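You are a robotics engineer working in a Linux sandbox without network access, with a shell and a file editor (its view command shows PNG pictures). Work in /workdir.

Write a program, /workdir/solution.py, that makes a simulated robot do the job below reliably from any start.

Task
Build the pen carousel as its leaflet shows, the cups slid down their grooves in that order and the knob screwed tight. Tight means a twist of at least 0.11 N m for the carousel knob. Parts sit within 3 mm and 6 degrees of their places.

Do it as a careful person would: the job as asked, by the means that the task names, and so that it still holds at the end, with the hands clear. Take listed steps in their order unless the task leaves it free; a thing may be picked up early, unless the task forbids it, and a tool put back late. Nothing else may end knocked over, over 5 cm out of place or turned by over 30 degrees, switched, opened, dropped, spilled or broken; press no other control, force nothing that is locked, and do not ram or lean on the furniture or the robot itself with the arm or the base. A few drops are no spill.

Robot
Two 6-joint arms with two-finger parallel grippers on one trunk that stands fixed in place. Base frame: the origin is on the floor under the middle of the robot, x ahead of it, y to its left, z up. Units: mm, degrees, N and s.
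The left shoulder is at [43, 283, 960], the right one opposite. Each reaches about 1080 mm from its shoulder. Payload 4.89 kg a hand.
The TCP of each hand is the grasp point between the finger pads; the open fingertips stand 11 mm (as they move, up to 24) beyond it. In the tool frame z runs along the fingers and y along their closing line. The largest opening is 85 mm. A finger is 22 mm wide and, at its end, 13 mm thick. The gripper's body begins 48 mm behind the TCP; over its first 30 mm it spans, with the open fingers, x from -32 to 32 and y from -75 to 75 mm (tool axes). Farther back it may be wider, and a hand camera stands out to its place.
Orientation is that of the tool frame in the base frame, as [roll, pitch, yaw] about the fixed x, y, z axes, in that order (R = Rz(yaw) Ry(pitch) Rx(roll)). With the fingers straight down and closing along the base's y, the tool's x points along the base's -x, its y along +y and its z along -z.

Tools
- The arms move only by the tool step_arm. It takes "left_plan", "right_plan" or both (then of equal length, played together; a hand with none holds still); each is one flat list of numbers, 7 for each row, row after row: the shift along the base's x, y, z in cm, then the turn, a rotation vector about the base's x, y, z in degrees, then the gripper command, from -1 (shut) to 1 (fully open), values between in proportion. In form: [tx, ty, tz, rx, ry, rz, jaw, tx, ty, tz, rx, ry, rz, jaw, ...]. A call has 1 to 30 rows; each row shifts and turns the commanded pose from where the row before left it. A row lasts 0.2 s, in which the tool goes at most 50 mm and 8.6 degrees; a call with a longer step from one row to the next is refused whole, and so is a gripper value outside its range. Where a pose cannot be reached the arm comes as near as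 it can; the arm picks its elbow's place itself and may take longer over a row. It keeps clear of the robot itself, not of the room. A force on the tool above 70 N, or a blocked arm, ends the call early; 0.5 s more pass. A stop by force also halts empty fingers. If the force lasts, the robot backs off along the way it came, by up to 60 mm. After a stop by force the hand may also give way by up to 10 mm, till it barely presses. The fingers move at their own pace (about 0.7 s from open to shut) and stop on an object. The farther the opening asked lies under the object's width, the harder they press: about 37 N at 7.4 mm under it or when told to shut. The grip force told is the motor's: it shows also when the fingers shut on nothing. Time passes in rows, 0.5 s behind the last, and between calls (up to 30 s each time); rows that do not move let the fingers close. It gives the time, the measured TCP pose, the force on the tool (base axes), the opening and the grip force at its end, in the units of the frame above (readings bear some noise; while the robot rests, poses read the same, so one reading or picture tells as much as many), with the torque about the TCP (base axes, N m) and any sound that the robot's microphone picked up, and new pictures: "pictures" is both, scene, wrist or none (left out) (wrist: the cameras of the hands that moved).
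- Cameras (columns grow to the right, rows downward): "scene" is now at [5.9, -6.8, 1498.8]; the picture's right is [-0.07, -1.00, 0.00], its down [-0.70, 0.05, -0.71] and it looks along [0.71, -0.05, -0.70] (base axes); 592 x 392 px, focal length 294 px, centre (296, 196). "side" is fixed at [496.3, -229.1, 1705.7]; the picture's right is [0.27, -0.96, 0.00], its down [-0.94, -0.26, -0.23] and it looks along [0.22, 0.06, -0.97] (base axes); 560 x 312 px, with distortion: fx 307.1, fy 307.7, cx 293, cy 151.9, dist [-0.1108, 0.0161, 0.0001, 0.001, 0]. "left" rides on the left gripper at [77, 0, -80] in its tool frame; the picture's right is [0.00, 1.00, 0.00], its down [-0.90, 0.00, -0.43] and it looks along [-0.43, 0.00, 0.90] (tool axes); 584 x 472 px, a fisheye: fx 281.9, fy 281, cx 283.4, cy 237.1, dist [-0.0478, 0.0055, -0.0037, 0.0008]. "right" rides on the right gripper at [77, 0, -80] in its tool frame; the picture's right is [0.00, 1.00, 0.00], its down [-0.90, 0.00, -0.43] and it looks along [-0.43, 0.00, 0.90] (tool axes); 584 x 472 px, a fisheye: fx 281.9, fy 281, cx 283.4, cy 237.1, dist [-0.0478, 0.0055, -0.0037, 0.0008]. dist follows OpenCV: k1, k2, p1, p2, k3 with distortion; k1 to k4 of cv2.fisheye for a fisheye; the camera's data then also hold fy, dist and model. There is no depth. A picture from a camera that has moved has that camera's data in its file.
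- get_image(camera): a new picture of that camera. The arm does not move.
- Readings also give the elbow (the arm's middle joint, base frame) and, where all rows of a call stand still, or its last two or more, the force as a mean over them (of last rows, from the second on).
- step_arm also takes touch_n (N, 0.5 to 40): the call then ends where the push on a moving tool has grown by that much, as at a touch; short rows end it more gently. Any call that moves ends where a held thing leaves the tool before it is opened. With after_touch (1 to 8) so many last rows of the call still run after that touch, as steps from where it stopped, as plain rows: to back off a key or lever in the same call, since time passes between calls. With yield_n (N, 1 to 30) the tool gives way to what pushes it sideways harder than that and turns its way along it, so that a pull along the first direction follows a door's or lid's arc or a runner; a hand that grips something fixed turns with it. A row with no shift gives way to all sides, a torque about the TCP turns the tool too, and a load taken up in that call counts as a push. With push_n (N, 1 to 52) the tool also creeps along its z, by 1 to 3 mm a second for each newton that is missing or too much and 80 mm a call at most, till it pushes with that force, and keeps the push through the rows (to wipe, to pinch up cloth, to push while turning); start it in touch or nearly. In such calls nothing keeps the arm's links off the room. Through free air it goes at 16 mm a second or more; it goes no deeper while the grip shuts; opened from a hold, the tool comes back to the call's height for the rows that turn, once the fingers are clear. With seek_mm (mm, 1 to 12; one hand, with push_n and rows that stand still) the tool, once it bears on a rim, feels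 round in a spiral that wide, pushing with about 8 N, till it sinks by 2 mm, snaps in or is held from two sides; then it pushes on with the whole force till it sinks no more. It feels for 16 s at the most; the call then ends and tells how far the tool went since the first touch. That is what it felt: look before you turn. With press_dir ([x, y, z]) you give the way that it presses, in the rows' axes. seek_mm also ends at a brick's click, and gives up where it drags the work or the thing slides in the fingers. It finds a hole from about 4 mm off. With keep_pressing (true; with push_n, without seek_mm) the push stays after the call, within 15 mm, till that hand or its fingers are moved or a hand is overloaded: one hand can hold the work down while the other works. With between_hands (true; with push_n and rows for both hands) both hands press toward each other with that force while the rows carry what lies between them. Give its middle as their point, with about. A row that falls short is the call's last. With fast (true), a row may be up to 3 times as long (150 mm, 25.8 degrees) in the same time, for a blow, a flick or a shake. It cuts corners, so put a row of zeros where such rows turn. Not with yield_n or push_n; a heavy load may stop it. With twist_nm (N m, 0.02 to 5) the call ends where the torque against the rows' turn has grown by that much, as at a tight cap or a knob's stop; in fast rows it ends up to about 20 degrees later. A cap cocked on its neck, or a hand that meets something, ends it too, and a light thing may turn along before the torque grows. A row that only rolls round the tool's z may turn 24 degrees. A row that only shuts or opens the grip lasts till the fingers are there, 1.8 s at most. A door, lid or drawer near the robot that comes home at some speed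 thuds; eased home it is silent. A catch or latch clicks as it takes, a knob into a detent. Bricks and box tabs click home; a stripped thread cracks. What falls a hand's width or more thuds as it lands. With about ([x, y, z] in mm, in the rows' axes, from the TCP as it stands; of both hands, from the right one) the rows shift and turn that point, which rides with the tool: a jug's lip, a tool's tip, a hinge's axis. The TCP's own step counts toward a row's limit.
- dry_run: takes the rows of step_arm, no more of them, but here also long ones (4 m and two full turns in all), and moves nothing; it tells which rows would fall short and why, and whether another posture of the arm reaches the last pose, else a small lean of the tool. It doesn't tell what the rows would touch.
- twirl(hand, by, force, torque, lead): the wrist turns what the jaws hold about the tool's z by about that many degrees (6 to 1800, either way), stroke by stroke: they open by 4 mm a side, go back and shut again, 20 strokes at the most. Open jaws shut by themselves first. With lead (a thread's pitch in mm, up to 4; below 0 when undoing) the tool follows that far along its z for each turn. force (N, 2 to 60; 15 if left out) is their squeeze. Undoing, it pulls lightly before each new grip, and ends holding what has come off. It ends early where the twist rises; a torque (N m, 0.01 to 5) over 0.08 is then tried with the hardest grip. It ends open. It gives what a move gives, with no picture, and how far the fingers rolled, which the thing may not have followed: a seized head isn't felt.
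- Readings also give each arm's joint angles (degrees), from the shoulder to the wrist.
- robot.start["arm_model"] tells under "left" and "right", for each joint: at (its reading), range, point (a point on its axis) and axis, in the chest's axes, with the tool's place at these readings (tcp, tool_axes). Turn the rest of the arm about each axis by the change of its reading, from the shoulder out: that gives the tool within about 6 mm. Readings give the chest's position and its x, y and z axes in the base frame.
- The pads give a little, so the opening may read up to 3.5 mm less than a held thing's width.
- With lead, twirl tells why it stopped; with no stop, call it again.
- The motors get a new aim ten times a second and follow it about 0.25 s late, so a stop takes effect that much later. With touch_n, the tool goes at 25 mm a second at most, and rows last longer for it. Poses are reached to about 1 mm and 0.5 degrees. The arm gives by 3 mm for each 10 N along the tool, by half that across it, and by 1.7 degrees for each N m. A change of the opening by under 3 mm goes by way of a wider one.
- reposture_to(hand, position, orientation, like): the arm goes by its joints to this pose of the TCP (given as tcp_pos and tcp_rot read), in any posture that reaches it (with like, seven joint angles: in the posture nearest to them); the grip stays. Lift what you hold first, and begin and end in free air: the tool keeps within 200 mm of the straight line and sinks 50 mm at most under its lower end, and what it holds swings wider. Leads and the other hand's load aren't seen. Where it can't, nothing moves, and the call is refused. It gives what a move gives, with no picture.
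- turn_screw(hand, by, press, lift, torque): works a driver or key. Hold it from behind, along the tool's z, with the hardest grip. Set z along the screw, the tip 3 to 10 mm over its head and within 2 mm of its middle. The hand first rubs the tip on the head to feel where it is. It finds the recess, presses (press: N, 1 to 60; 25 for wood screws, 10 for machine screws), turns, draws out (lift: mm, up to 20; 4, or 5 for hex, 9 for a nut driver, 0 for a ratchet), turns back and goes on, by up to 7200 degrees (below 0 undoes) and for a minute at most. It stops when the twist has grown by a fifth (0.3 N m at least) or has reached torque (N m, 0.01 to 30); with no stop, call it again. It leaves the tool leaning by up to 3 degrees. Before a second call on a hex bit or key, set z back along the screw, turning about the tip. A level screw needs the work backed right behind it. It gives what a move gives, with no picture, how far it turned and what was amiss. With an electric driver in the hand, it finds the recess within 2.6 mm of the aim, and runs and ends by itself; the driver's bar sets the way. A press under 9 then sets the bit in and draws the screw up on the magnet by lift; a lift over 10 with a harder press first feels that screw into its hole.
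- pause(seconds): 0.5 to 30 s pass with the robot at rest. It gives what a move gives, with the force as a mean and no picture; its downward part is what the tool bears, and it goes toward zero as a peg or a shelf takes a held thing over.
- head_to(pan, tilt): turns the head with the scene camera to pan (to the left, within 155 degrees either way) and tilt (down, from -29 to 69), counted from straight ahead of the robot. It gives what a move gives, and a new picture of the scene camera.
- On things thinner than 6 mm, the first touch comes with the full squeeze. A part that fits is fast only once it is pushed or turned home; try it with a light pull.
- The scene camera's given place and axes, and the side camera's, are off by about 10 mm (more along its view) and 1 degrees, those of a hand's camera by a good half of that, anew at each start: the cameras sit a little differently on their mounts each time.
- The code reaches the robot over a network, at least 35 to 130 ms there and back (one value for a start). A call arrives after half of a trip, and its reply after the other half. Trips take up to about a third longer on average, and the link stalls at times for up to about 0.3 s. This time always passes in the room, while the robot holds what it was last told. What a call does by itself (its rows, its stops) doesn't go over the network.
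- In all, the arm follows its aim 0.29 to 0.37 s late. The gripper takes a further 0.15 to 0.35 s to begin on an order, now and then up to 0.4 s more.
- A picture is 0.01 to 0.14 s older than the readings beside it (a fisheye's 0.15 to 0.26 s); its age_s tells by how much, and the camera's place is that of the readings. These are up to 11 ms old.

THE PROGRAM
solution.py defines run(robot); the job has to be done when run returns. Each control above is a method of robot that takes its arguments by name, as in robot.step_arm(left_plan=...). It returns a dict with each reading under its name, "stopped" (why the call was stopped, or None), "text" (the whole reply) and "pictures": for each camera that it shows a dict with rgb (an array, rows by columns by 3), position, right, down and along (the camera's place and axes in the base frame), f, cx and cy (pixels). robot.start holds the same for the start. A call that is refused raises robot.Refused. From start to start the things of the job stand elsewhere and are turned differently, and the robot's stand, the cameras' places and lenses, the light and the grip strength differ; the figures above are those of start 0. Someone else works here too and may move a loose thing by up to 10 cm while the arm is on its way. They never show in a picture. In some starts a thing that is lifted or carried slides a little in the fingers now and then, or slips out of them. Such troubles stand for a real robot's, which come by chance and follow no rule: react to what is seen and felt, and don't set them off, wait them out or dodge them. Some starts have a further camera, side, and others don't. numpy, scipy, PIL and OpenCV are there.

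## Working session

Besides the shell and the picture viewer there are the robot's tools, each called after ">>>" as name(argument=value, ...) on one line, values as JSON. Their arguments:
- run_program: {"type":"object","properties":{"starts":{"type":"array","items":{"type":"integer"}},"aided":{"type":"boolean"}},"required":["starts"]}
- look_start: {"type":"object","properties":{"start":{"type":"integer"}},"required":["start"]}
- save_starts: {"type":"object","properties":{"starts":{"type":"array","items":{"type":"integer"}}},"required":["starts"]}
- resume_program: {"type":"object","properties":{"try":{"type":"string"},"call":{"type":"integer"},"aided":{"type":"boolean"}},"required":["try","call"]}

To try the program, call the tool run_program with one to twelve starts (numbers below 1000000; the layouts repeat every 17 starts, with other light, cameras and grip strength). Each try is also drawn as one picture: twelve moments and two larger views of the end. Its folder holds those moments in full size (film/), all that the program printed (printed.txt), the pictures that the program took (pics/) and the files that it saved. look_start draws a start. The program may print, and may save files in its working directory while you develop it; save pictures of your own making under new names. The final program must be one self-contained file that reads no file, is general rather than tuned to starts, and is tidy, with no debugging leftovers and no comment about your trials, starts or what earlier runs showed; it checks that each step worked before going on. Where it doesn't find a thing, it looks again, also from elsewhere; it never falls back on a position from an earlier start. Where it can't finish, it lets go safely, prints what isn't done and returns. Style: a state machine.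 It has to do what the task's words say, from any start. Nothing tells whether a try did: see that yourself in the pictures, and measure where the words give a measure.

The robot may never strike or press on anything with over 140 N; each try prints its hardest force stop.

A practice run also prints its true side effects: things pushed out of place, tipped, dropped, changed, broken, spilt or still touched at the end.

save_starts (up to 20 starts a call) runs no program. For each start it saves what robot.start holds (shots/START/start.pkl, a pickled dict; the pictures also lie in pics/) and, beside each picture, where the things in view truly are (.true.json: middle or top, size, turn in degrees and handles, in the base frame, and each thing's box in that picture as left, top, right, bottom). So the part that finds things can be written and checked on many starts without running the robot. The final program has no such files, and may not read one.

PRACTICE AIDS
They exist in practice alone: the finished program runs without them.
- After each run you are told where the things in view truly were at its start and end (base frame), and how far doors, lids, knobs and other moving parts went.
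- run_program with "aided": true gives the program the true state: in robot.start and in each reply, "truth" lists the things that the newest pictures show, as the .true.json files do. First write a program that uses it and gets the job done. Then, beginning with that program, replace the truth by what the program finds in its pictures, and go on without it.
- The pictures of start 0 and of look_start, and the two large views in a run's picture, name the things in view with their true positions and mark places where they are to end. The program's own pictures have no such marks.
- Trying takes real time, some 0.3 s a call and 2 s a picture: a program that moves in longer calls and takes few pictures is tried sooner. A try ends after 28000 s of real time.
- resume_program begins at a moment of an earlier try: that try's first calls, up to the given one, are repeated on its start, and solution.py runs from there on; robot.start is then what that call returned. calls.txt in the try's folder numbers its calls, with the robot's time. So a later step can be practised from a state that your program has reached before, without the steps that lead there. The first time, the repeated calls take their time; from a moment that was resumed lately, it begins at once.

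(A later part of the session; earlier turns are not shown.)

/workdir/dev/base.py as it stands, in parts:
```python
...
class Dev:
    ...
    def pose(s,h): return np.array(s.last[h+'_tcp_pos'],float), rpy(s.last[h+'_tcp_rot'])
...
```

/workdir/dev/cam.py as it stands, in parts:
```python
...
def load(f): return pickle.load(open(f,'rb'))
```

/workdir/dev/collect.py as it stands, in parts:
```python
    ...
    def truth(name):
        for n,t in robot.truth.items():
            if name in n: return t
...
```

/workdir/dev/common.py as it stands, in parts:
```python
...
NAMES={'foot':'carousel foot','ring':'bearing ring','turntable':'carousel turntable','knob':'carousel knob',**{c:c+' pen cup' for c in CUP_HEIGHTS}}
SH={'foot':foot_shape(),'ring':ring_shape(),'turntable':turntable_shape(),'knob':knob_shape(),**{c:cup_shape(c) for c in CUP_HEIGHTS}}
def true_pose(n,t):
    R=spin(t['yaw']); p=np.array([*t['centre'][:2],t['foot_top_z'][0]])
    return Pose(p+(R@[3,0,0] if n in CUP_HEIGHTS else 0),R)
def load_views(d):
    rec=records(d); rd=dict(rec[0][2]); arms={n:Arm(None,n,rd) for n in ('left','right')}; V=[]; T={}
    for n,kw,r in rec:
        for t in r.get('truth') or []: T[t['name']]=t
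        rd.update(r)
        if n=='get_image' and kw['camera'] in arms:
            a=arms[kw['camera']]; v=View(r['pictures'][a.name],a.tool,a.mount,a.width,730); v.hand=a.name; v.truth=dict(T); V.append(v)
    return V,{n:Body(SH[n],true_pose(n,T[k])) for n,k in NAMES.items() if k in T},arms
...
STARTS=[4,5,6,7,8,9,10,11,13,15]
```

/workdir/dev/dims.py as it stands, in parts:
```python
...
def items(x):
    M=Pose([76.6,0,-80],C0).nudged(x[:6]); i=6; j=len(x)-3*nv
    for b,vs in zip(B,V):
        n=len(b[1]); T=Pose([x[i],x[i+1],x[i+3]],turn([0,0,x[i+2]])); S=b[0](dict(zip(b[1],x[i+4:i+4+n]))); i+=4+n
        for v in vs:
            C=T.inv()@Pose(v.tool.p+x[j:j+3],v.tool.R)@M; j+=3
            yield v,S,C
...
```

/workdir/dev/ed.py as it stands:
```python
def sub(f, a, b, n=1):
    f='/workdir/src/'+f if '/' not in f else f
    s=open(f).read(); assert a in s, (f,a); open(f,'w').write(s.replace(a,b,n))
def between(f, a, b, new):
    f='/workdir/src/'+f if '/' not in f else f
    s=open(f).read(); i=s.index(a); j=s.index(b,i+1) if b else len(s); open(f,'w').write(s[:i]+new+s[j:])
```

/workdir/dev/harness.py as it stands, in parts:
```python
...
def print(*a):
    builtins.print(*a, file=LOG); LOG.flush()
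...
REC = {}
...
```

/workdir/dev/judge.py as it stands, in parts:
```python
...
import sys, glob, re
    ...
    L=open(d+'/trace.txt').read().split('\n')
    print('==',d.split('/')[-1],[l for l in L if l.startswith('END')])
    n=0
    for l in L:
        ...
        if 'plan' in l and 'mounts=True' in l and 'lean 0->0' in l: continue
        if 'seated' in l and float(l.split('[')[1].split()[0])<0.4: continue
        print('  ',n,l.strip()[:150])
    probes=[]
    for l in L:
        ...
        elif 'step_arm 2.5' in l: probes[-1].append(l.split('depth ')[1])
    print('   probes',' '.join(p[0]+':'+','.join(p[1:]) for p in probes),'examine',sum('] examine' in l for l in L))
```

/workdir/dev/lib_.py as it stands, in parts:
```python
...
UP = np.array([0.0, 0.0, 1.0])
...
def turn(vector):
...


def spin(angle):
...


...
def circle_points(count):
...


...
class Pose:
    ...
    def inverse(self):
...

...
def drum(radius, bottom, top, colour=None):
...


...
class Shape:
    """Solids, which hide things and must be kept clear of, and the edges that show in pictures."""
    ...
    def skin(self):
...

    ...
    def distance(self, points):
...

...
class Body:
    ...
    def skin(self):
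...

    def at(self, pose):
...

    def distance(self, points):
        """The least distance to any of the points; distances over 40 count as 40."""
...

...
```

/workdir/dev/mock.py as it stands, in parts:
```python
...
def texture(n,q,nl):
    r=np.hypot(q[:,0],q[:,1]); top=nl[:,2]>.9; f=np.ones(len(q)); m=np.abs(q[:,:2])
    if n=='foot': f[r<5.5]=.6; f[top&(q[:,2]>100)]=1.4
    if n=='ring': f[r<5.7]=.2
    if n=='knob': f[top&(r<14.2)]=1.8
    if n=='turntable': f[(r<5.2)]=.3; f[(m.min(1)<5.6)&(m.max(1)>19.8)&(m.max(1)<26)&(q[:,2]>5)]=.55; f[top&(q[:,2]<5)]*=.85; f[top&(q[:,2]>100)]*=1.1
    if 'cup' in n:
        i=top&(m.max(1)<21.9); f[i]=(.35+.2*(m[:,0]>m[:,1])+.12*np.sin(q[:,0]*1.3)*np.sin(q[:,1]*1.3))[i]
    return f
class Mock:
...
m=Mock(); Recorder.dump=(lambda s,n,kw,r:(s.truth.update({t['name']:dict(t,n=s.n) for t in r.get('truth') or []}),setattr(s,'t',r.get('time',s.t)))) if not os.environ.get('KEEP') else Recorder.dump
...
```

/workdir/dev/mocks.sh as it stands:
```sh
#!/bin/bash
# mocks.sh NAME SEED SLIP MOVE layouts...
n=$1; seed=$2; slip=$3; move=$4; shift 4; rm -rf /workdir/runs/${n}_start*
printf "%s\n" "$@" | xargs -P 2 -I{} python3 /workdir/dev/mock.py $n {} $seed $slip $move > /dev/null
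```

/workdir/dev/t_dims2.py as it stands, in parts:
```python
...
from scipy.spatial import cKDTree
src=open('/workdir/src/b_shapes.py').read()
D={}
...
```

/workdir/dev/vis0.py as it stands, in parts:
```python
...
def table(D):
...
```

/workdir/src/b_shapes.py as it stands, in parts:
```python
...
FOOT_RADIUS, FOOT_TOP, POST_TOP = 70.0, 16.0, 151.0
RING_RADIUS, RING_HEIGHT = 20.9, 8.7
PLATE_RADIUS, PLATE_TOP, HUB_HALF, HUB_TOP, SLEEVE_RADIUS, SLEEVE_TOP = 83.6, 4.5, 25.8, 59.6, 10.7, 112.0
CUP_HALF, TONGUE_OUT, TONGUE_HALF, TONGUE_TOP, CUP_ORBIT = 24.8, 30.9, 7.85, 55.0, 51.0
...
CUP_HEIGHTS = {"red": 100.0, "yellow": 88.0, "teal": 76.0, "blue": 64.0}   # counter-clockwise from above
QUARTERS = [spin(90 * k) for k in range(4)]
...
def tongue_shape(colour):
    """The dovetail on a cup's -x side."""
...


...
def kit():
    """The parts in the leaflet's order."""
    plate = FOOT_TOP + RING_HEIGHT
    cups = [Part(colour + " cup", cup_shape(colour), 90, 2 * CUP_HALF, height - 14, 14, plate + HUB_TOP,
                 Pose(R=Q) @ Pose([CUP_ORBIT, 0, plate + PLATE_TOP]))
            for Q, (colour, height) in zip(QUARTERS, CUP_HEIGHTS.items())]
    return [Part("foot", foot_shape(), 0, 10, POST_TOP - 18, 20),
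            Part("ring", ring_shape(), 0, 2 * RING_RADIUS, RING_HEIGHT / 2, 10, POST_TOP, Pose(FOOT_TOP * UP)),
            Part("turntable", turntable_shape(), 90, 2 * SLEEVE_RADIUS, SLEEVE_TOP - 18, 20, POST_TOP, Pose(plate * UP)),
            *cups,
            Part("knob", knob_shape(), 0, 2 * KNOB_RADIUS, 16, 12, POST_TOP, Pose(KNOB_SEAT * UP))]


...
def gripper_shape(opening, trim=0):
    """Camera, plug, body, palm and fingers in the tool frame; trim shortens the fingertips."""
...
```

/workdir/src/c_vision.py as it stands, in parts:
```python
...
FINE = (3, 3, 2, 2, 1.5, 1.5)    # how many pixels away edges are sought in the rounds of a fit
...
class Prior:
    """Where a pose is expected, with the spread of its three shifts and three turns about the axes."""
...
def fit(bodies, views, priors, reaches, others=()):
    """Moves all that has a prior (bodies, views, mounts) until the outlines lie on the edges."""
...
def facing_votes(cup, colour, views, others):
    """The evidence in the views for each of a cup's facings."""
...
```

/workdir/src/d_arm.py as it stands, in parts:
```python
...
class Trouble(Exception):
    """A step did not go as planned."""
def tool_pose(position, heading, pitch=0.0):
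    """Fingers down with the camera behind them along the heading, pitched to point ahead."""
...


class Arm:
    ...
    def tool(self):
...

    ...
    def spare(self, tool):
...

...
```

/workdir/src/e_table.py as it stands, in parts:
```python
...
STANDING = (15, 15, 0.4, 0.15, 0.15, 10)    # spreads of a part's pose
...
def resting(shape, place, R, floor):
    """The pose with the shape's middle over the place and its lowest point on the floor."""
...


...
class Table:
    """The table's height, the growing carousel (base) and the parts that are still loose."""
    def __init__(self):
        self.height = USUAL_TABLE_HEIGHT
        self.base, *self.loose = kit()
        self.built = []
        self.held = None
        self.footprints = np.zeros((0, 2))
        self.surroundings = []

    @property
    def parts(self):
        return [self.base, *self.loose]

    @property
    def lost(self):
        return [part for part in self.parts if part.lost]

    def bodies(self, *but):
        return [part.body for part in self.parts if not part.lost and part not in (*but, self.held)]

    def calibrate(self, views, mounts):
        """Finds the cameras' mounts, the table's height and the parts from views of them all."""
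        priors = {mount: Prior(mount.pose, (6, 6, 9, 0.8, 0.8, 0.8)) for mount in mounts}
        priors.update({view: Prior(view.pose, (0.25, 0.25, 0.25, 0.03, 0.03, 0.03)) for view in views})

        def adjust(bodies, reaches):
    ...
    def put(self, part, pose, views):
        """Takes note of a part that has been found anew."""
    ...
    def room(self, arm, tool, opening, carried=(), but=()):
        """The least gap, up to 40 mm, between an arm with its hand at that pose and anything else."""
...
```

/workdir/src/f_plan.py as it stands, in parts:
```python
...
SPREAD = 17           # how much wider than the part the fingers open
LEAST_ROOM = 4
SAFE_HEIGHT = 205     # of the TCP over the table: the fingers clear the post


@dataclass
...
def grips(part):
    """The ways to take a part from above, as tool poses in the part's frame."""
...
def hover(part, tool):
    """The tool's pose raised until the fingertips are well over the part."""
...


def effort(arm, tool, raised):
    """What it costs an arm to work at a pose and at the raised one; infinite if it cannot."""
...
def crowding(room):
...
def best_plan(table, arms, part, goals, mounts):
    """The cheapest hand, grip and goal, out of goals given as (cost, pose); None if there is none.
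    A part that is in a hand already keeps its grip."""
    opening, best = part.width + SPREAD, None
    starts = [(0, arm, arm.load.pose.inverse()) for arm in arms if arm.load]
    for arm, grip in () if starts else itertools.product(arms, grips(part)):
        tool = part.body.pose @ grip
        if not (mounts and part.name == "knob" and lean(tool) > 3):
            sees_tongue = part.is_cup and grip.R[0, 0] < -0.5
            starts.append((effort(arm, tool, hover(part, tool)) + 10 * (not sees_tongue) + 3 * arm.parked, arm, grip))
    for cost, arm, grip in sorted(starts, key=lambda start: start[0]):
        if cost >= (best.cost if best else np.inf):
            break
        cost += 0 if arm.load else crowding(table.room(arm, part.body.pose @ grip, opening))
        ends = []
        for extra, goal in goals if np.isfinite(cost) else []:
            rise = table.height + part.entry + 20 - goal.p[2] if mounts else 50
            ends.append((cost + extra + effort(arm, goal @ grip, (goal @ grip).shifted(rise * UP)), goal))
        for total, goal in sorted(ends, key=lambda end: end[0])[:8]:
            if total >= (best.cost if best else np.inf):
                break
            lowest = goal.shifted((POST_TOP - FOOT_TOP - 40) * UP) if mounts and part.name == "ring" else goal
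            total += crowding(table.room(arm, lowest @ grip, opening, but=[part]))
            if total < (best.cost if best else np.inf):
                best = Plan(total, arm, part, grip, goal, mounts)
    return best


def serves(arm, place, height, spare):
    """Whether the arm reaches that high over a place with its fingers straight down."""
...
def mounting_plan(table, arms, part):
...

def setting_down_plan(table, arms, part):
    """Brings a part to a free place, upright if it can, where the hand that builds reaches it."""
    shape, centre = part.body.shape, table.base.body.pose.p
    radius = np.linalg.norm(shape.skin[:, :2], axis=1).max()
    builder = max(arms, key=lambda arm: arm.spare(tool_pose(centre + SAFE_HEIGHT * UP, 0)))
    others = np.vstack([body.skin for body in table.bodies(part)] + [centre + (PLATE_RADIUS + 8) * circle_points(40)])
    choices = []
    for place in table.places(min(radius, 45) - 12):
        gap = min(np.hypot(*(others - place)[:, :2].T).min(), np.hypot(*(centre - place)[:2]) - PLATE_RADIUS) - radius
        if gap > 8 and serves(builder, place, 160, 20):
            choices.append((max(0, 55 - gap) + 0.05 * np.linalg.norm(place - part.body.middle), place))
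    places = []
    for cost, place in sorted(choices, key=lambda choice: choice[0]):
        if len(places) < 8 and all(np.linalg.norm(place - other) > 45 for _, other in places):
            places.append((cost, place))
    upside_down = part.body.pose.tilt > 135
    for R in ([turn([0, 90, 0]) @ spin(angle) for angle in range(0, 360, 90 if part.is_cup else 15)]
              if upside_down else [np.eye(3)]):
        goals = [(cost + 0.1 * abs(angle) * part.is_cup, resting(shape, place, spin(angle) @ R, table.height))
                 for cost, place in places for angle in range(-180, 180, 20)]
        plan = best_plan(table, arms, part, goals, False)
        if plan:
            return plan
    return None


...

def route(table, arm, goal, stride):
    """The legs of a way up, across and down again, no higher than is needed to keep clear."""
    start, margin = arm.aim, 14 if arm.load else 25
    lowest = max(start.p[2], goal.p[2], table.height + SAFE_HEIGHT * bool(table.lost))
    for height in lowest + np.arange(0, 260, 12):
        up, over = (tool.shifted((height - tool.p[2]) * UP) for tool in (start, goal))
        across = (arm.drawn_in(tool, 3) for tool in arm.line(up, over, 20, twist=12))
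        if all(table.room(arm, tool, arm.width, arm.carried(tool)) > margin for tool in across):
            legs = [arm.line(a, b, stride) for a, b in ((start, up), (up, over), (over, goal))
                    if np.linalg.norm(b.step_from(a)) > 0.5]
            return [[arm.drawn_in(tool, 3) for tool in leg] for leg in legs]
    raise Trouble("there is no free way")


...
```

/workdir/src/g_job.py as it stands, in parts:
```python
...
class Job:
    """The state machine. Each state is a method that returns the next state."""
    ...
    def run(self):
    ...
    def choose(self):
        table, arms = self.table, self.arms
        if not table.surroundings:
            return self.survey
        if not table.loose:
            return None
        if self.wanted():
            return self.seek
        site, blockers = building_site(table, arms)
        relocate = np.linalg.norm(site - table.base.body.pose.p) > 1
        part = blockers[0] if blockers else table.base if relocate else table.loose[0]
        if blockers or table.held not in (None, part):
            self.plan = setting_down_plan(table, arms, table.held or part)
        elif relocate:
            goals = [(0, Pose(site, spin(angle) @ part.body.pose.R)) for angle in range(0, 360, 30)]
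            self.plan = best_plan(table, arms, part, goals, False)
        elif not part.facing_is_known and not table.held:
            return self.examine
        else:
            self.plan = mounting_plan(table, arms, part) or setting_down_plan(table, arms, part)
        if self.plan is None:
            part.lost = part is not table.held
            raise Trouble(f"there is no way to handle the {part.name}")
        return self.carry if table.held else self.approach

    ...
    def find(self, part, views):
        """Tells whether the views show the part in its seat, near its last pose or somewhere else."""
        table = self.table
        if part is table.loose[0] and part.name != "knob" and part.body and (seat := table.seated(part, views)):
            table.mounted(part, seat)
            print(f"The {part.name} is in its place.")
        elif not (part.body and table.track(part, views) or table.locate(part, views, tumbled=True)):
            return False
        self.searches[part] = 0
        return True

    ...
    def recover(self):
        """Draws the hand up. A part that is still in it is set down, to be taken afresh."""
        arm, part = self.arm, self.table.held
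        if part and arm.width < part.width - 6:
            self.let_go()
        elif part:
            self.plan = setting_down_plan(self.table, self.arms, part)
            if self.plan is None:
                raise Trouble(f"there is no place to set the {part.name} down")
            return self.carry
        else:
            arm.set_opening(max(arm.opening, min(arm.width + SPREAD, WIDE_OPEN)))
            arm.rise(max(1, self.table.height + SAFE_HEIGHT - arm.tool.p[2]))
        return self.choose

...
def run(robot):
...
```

```bash
cd /workdir && PYTHONPATH=dev python3 - <<'EOF'
from ed import *
sub('/workdir/dev/mock.py','''f[i]=(.35+.2*(m[:,0]>m[:,1])+.12*np.sin(q[:,0]*1.3)*np.sin(q[:,1]*1.3))[i]''','''f[i]=(.35+.2*(m[:,0]>m[:,1])+.2*np.sin(q[:,0]*.7)*np.sin(q[:,1]*.7))[i]; f[(q[:,0]<-24.5)&(q[:,0]>-30.8)&(m[:,1]<9)&(q[:,2]<56)]=.55''')
sub('/workdir/dev/mock.py','''run(m)
''','''if os.environ.get('FAST'):
    Mock.get_image=lambda s,camera:dict(text='',stopped=None,pictures={camera:s.start['pictures'][camera]})
    def tp(s,part):
        if part is s.base and s.built:
            if len(s.built)==1: return Pose(m.B['foot'].pose.p,part.body.pose.R)
            b=m.B[s.built[2].name].pose if len(s.built)>2 else m.B['turntable'].pose
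            return Pose(m.B['foot'].pose.p,b.R if len(s.built)>2 else min((b.R@Q for Q in QUARTERS),key=lambda R:np.abs(R-part.body.pose.R).sum()))
        return m.B[part.name].pose
    def vote(s,part,views):
        if part.is_cup: part.votes=np.r_[2,np.zeros(7)]; part.body=Body(part.plain+tongue_shape(part.colour),part.body.pose)
    def locate(s,part,views,*a,**k): s.put(part,tp(s,part),views); return True
    def track(s,part,views,*a,**k):
        p=tp(s,part); part.lost=np.linalg.norm(p.p-part.body.pose.p)>12
        if not part.lost: part.body=part.body.at(p)
        return not part.lost
    def measure(s,view): s.load=s.load.at(m.tool[s.name].inverse()@tp(REC['job'].table,REC['job'].table.held)); return True
    Table.vote,Table.locate,Table.track,Table.review,Arm.measure_load=vote,locate,track,lambda *a:None,measure
    Table.calibrate=lambda s,v,mo:[s.locate(p,v) for p in s.parts]
    Table.seated=lambda s,part,v:m.B[part.name].pose if part.name in m.on else None
if os.environ.get('STOP'):
    import code; Job.recover=lambda s:(exec(open(os.environ['STOP']).read(),globals(),) ,sys.exit())
run(m)
''')
sub('/workdir/dev/judge.py',"""        print('  ',n,l.strip()[:150])""","""        if l[:30]==last[:30] or 'Not done' in l and 'Not done' in last: continue
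        last=l; print('  ',n,l.strip()[:130])""")
sub('/workdir/dev/judge.py',"""    n=0
""","""    n=0; last=''
""")
sub('/workdir/dev/judge.py',"""    print('   probes'""","""    if not sys.argv[1].startswith('f'): print('   probes'""")
EOF
cat > dev/t_votes.py <<'EOF'
from common import *
for s in STARTS:
    V,T,arms=load_views(f'015_start{s}'); M=pickle.load(open(f'mount{s}.pkl','rb'))
    for n,a in arms.items(): a.mount.pose=M[n]
    out=[]
    for c in CUP_HEIGHTS:
        S=V[:5]+V[13:18]; t=[v.truth[NAMES[c]] for v in S if NAMES[c] in v.truth][-1]; b=Body(SH[c],true_pose(c,t)); o=[x for k,x in T.items() if k!=c]
        fit([b],S,{b:Prior(b.pose,STANDING)},FINE,o); v=facing_votes(b,c,S,o); out.append('%5.1f %5.1f %5.1f |'%(v[0],v[1:4].max(),v[4:].max()))
    print(s,*out)
EOF
(cd dev; OMP_NUM_THREADS=1 python3 t_votes.py); time FAST=1 dev/mocks.sh f1 0 0 0 $(seq 0 16); python3 dev/judge.py f1 | cut -c1-140 | grep -v "mounts=True"
```

```text
4   1.5  -0.4  -1.4 |   0.9  -0.7  -2.2 |   0.3  -0.3  -1.2 |   0.5  -0.2  -2.6 |
5   0.8  -0.7  -0.6 |   1.1  -0.4  -1.8 |   1.1  -0.5  -2.3 |   1.2  -1.0  -1.6 |
6   0.3  -0.4  -0.8 |   1.4  -1.2  -3.4 |   0.1  -0.2  -2.3 |   0.2  -1.1  -1.5 |
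7   0.8  -0.3  -0.5 |   1.7  -1.1  -2.3 |  -0.1  -0.8  -4.0 |   0.9  -0.5  -2.8 |
8   0.5  -0.7  -1.7 |   1.0  -0.6  -1.7 |   0.8   0.0  -0.4 |   0.3   0.0  -1.5 |
9   1.7  -0.5  -2.6 |   0.3  -0.4  -1.0 |   1.8  -0.3  -1.5 |   0.6  -0.4  -2.4 |
10   1.2  -0.4  -1.3 |   0.9  -0.9  -2.1 |   0.5  -1.2  -3.6 |   0.3  -1.1  -2.7 |
11   0.7  -1.1  -3.0 |   0.1  -0.1  -1.1 |   0.3  -0.7  -1.8 |   0.4  -0.9  -1.4 |
13   0.1  -0.2  -1.1 |   0.0  -0.3  -1.4 |   0.3  -0.3  -1.4 |   0.2  -0.2  -0.9 |
15   0.2  -0.1  -1.2 |   2.0  -0.6  -3.1 |   0.7  -0.4  -3.4 |   0.1  -0.6  -1.2 |
== f1_start0 ['END t=588 calls 258 cpu 16']
   144 plan right teal cup mounts=False cost 48 lean 12->12 roll 65->-4 from [905. -82. 730.] to [ 855. -236.  730.] cpu 0.6
   240 RESULT ok
== f1_start1 ['END t=550 calls 231 cpu 18']
   214 RESULT ok
== f1_start2 ['END t=584 calls 253 cpu 21']
   92 plan right red cup mounts=False cost 30 lean 0->0 roll 78->-90 from [ 666. -270.  730.] to [ 723. -284.  730.] cpu 1.7
   236 RESULT ok
== f1_start3 ['END t=348 calls 261 cpu 55']
   198 choose: there is no way to handle the knob
   257 Not done: the knob is not in its place.
   257 RESULT ('FAILED', ['ring', 'turntable', 'red cup', 'yellow cup', 'teal cup', 'blue cup'], False, [0, 90, 180, 270])
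== f1_start4 ['END t=543 calls 232 cpu 19']
   216 RESULT ok
== f1_start5 ['END t=548 calls 235 cpu 23']
   217 RESULT ok
== f1_start6 ['END t=301 calls 225 cpu 26']
   0 plan right foot mounts=False cost 21 lean 0->0 roll -72->-71 from [ 842. -115.  730.] to [ 828. -140.  730.] cpu 1.0
   162 choose: there is no way to handle the teal cup
   221 Not done: the teal cup is not in its place.
   221 RESULT ('FAILED', ['ring', 'turntable', 'red cup', 'yellow cup'], False, [0, 90, 261, 309])
== f1_start7 ['END t=548 calls 235 cpu 23']
   218 RESULT ok
== f1_start8 ['END t=566 calls 249 cpu 18']
   0 plan right foot mounts=False cost 21 lean 0->0 roll -16->-15 from [ 839. -121.  730.] to [ 828. -140.  730.] cpu 1.1
   233 RESULT ok
== f1_start9 ['END t=551 calls 234 cpu 21']
   217 RESULT ok
== f1_start10 ['END t=532 calls 231 cpu 18']
   214 RESULT ok
== f1_start11 ['END t=548 calls 230 cpu 15']
   213 RESULT ok
== f1_start12 ['END t=573 calls 253 cpu 34']
   197 plan right knob mounts=False cost 61 lean 12->12 roll 90->87 from [625.   6. 730.] to [720. 112. 730.] cpu 12.7
   236 RESULT ok
== f1_start13 ['END t=559 calls 232 cpu 23']
   215 RESULT ok
== f1_start14 ['END t=1195 calls 971 cpu 64']
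   168 plan right blue cup mounts=False cost 12 lean 0->0 roll -5->2 from [ 724. -306.  730.] to [ 723. -308.  730.] cpu 0.8
   966 Not done: the blue cup is not in its place.
   966 RESULT ('FAILED', ['ring', 'turntable', 'red cup', 'yellow cup', 'teal cup'], False, [0, 90, 180, 73])
== f1_start15 ['END t=666 calls 316 cpu 31']
   0 plan right teal cup mounts=False cost 13 lean 0->0 roll 25->-7 from [ 783. -184.  730.] to [ 771. -200.  730.] cpu 1.0
   60 plan right foot mounts=False cost 46 lean 12->12 roll -114->89 from [889. -59. 730.] to [804. -80. 730.] cpu 1.6
   72 MOCK touch foot-ring [803. -79. 876.]
   72 set_down: something is in the way on the table
   76 plan right foot mounts=False cost 61 lean 12->12 roll -114->99 from [889. -59. 730.] to [ 888. -248.  730.] cpu 0.1
   85 plan right teal cup mounts=False cost 18 lean 0->0 roll -7->-15 from [ 771. -200.  730.] to [831. -68. 730.] cpu 1.1
   105 plan right foot mounts=False cost 21 lean 0->0 roll -93->116 from [ 888. -248.  730.] to [ 852. -236.  730.] cpu 1.1
   298 RESULT ok
== f1_start16 ['END t=536 calls 230 cpu 19']
   214 RESULT ok
real	3m49.634s
user	7m18.156s
sys	0m8.337s
```

```bash
cd /workdir && PYTHONPATH=dev python3 - <<'EOF'
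from ed import *
sub('b_shapes.py','2 * CUP_HALF, height - 14, 14,','2 * CUP_HALF, height - 11, 11,')
sub('b_shapes.py','''    @property
    def facing_is_known''','''    def distance(self, place):
        """How near it comes to a place, seen from above."""
        return np.hypot(*(self.body.skin - place)[:, :2].T).min()

    @property
    def facing_is_known''')
sub('f_plan.py','''            total += crowding(table.room(arm, lowest @ grip, opening, but=[part]))
''','''            total += crowding(table.room(arm, lowest @ grip, opening, but=[part]))
            if not mounts and any(part.body.at(goal).gap(other) < LEAST_ROOM for other in table.bodies(part)):
                continue
''')
between('f_plan.py','def setting_down_plan','def route','''def setting_down_plan(table, arms, part, site):
    """Brings a part to a free place off the site, upright if it can, where the hand that builds reaches it."""
    shape = part.body.shape
    radius = np.linalg.norm(shape.skin[:, :2], axis=1).max()
    builder = max(arms, key=lambda arm: arm.spare(tool_pose(site + SAFE_HEIGHT * UP, 0)))
    others = np.vstack([body.skin for body in table.bodies(part)] + [site + PLATE_RADIUS * circle_points(40)])
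    choices = []
    for place in table.places(min(radius, 45) - 12):
        off_site = np.linalg.norm(place - site) - PLATE_RADIUS - radius
        gap = np.hypot(*(others - place)[:, :2].T).min() - radius
        if min(gap, off_site) > 8 and serves(builder, place, 160, 20):
            way = np.linalg.norm(place - part.body.middle)
            choices.append((max(0, 45 - gap) + 2 * max(0, 60 - off_site) + 0.05 * way, place))
    places = []
    for cost, place in sorted(choices, key=lambda choice: choice[0]):
        if len(places) < 8 and all(np.linalg.norm(place - other) > 45 for _, other in places):
            places.append((cost, place))
    upside_down = part.body.pose.tilt > 135
    for R in [turn([0, 90, 0]) @ Q for Q in QUARTERS[:3]] if upside_down else [np.eye(3)]:
        goals = [(cost + 0.1 * abs(angle) * part.is_cup, resting(shape, place, spin(angle) @ R, table.height))
                 for cost, place in places for angle in range(-180, 180, 20)]
        plan = best_plan(table, arms, part, goals, False)
        if plan:
            return plan
    return None


def building_site(table, arms, shunned=None):
    """The place nearest to the foot where one hand can do all the work, away from a part to be shunned."""
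    centre = table.base.body.pose.p

    def workable(place, spare):
        return any(serves(arm, place, SAFE_HEIGHT + 10, CUP_ORBIT + spare) for arm in arms)

    def price(place):
        gaps = [(part.distance(place) - PLATE_RADIUS, 20 if part is shunned else 1) for part in table.lying]
        return np.linalg.norm(place - centre) + sum(150 * (gap < 5) + weight * max(0, 55 - gap) for gap, weight in gaps)

    if workable(centre, 8) and shunned is None:
        return centre
    return min((place for place in table.places(FOOT_RADIUS - 15) if workable(place, 20)), key=price, default=centre)


def is_in_the_way(table, arms, part, site):
    """Whether the carousel, built on the site, would touch the part or keep the fingers from it."""
    gap = part.distance(site) - PLATE_RADIUS
    if part.name in ("ring", "turntable") or part is table.loose[0]:
        return not table.stands_on(site) and gap < (5 if len(table.built) > 1 else FOOT_RADIUS + 8 - PLATE_RADIUS)
    if not 5 < gap < 80:
        return gap <= 5
    built, hand = Body(BUILT_CAROUSEL, Pose(site)), gripper_shape(round(part.width + SPREAD))
    tools = (part.body.pose @ grip for grip in grips(part))
    return not any(min(effort(arm, tool, hover(part, tool)) for arm in arms) < 50
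                   and built.gap(Body(hand, tool)) > LEAST_ROOM + 2 for tool in tools)


def plan_for_site(table, arms, site):
    """The part that is to be handled next for building on the site, and the plan for that, if there is one."""
    blockers = [part for part in table.lying if is_in_the_way(table, arms, part, site)]
    part = blockers[0] if blockers else table.loose[0] if table.stands_on(site) else table.base
    if part is table.base and table.held in (None, part) or table.held is table.base:
        goals = [(0, Pose(site, spin(angle) @ table.base.body.pose.upright)) for angle in range(0, 360, 30)]
        return table.base, best_plan(table, arms, table.base, goals, False)
    if blockers or table.held not in (None, part):
        return part, setting_down_plan(table, arms, table.held or part, site)
    return part, mounting_plan(table, arms, part) or setting_down_plan(table, arms, part, site)


def next_plan(table, arms):
    """What to move next. If the fingers cannot get at that part, one of its neighbours makes way."""
    site = building_site(table, arms)
    part, plan = plan_for_site(table, arms, site)
    neighbours = [other for other in (table.base, *table.lying) if other is not part and other.body.gap(part.body) < 40]
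    for other in [] if plan or table.held else sorted(neighbours, key=lambda other: other.body.gap(part.body)):
        if other is table.base:
            plan = plan or plan_for_site(table, arms, building_site(table, arms, shunned=part))[1]
        else:
            plan = plan or setting_down_plan(table, arms, other, site)
    return part, plan


''')
sub('f_plan.py','''the fingers clear the post
''','''the fingers clear the post
BUILT_CAROUSEL = Shape([drum(PLATE_RADIUS, 0, FOOT_TOP + RING_HEIGHT + PLATE_TOP + CUP_HEIGHTS["red"])])
''')
sub('e_table.py','''    def bodies(self, *but):''','''    @property
    def lying(self):
        """The loose parts whose places on the table are known."""
        return [part for part in self.loose if not part.lost and part is not self.held]

    def stands_on(self, site):
        return np.linalg.norm(site - self.base.body.pose.p) < 6

    def bodies(self, *but):''')
between('g_job.py','''        site, blockers = building_site''','''        return self.carry if table.held''','''        if not (table.held or table.loose[0].facing_is_known):
            return self.examine
        part, self.plan = next_plan(table, self.arms)
        if self.plan is None:
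            part.lost = part is not table.held
            raise Trouble(f"there is no way to handle the {part.name}")
''')
sub('g_job.py','''        table, arms = self.table, self.arms
        if not table.surroundings''','''        table = self.table
        if not table.surroundings''')
sub('g_job.py','''            self.plan = setting_down_plan(self.table, self.arms, part)
''','''            if part is self.table.base:
                return self.choose
            self.plan = setting_down_plan(self.table, self.arms, part, self.table.base.body.pose.p)
''')
sub('/workdir/dev/judge.py',"""        if 'seated' in l and float""","""        if 'plan' in l and 'mounts=True' in l and sys.argv[1][0]=='f' and float(l.split('lean ')[1].split('->')[0])<30: continue
        if 'RESULT ok' in l: continue
        if 'seated' in l and float""")
sub('/workdir/dev/judge.py',"""[l for l in L if l.startswith('END')])""","""*[l[:16] for l in L if l.startswith(('END','RESULT'))])""")
EOF
./build.sh; time FAST=1 dev/mocks.sh f1 0 0 0 $(seq 0 16); python3 dev/judge.py f1 | cut -c1-140
```

```text
1699 solution.py
== f1_start0 END t=574 calls  RESULT ok
   144 plan right teal cup mounts=False cost 48 lean 12->12 roll 65->-4 from [905. -82. 730.] to [ 855. -236.  730.] cpu 1.6
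== f1_start1 END t=547 calls  RESULT ok
== f1_start2 END t=583 calls  RESULT ok
   92 plan right red cup mounts=False cost 27 lean 0->0 roll 78->-90 from [ 666. -270.  730.] to [ 723. -284.  730.] cpu 1.6
== f1_start3 END t=569 calls  RESULT ok
   0 plan left knob mounts=False cost 56 lean 0->0 roll -22->67 from [850. -27. 730.] to [ 648. -200.  730.] cpu 16.9
== f1_start4 END t=542 calls  RESULT ok
== f1_start5 END t=543 calls  RESULT ok
== f1_start6 END t=611 calls  RESULT ok
   0 plan right foot mounts=False cost 21 lean 0->0 roll -72->-71 from [ 842. -115.  730.] to [ 828. -140.  730.] cpu 0.6
   161 plan right teal cup mounts=False cost 29 lean 0->0 roll 109->-84 from [ 892. -257.  730.] to [ 807. -368.  730.] cpu 1.0
== f1_start7 END t=546 calls  RESULT ok
== f1_start8 END t=573 calls  RESULT ok
   0 plan right foot mounts=False cost 21 lean 0->0 roll -16->-17 from [ 839. -121.  730.] to [ 816. -104.  730.] cpu 1.4
== f1_start9 END t=552 calls  RESULT ok
== f1_start10 END t=529 calls  RESULT ok
== f1_start11 END t=547 calls  RESULT ok
== f1_start12 END t=571 calls  RESULT ok
   197 plan right knob mounts=False cost 60 lean 12->12 roll 90->87 from [625.   6. 730.] to [708. 100. 730.] cpu 6.0
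== f1_start13 END t=556 calls  RESULT ok
== f1_start14 END t=1168 calls RESULT ('FAILED'
   168 plan right blue cup mounts=False cost 12 lean 0->0 roll -5->2 from [ 724. -306.  730.] to [ 723. -308.  730.] cpu 0.4
   953 Not done: the blue cup is not in its place.
   953 RESULT ('FAILED', ['ring', 'turntable', 'red cup', 'yellow cup', 'teal cup'], False, [0, 90, 180, 73])
== f1_start15 END t=602 calls  RESULT ok
   0 plan right teal cup mounts=False cost 55 lean 0->0 roll 25->-23 from [ 783. -184.  730.] to [819.  40. 730.] cpu 1.4
   61 plan right foot mounts=False cost 46 lean 12->12 roll -114->94 from [889. -59. 730.] to [ 828. -140.  730.] cpu 0.7
   128 plan right red cup mounts=True cost 114 lean 45->45 roll 114->120 from [ 989. -199.  730.] to [ 790. -106.  759.] cpu 0.1
== f1_start16 END t=535 calls  RESULT ok
real	3m14.248s
user	6m0.743s
sys	0m7.685s
```

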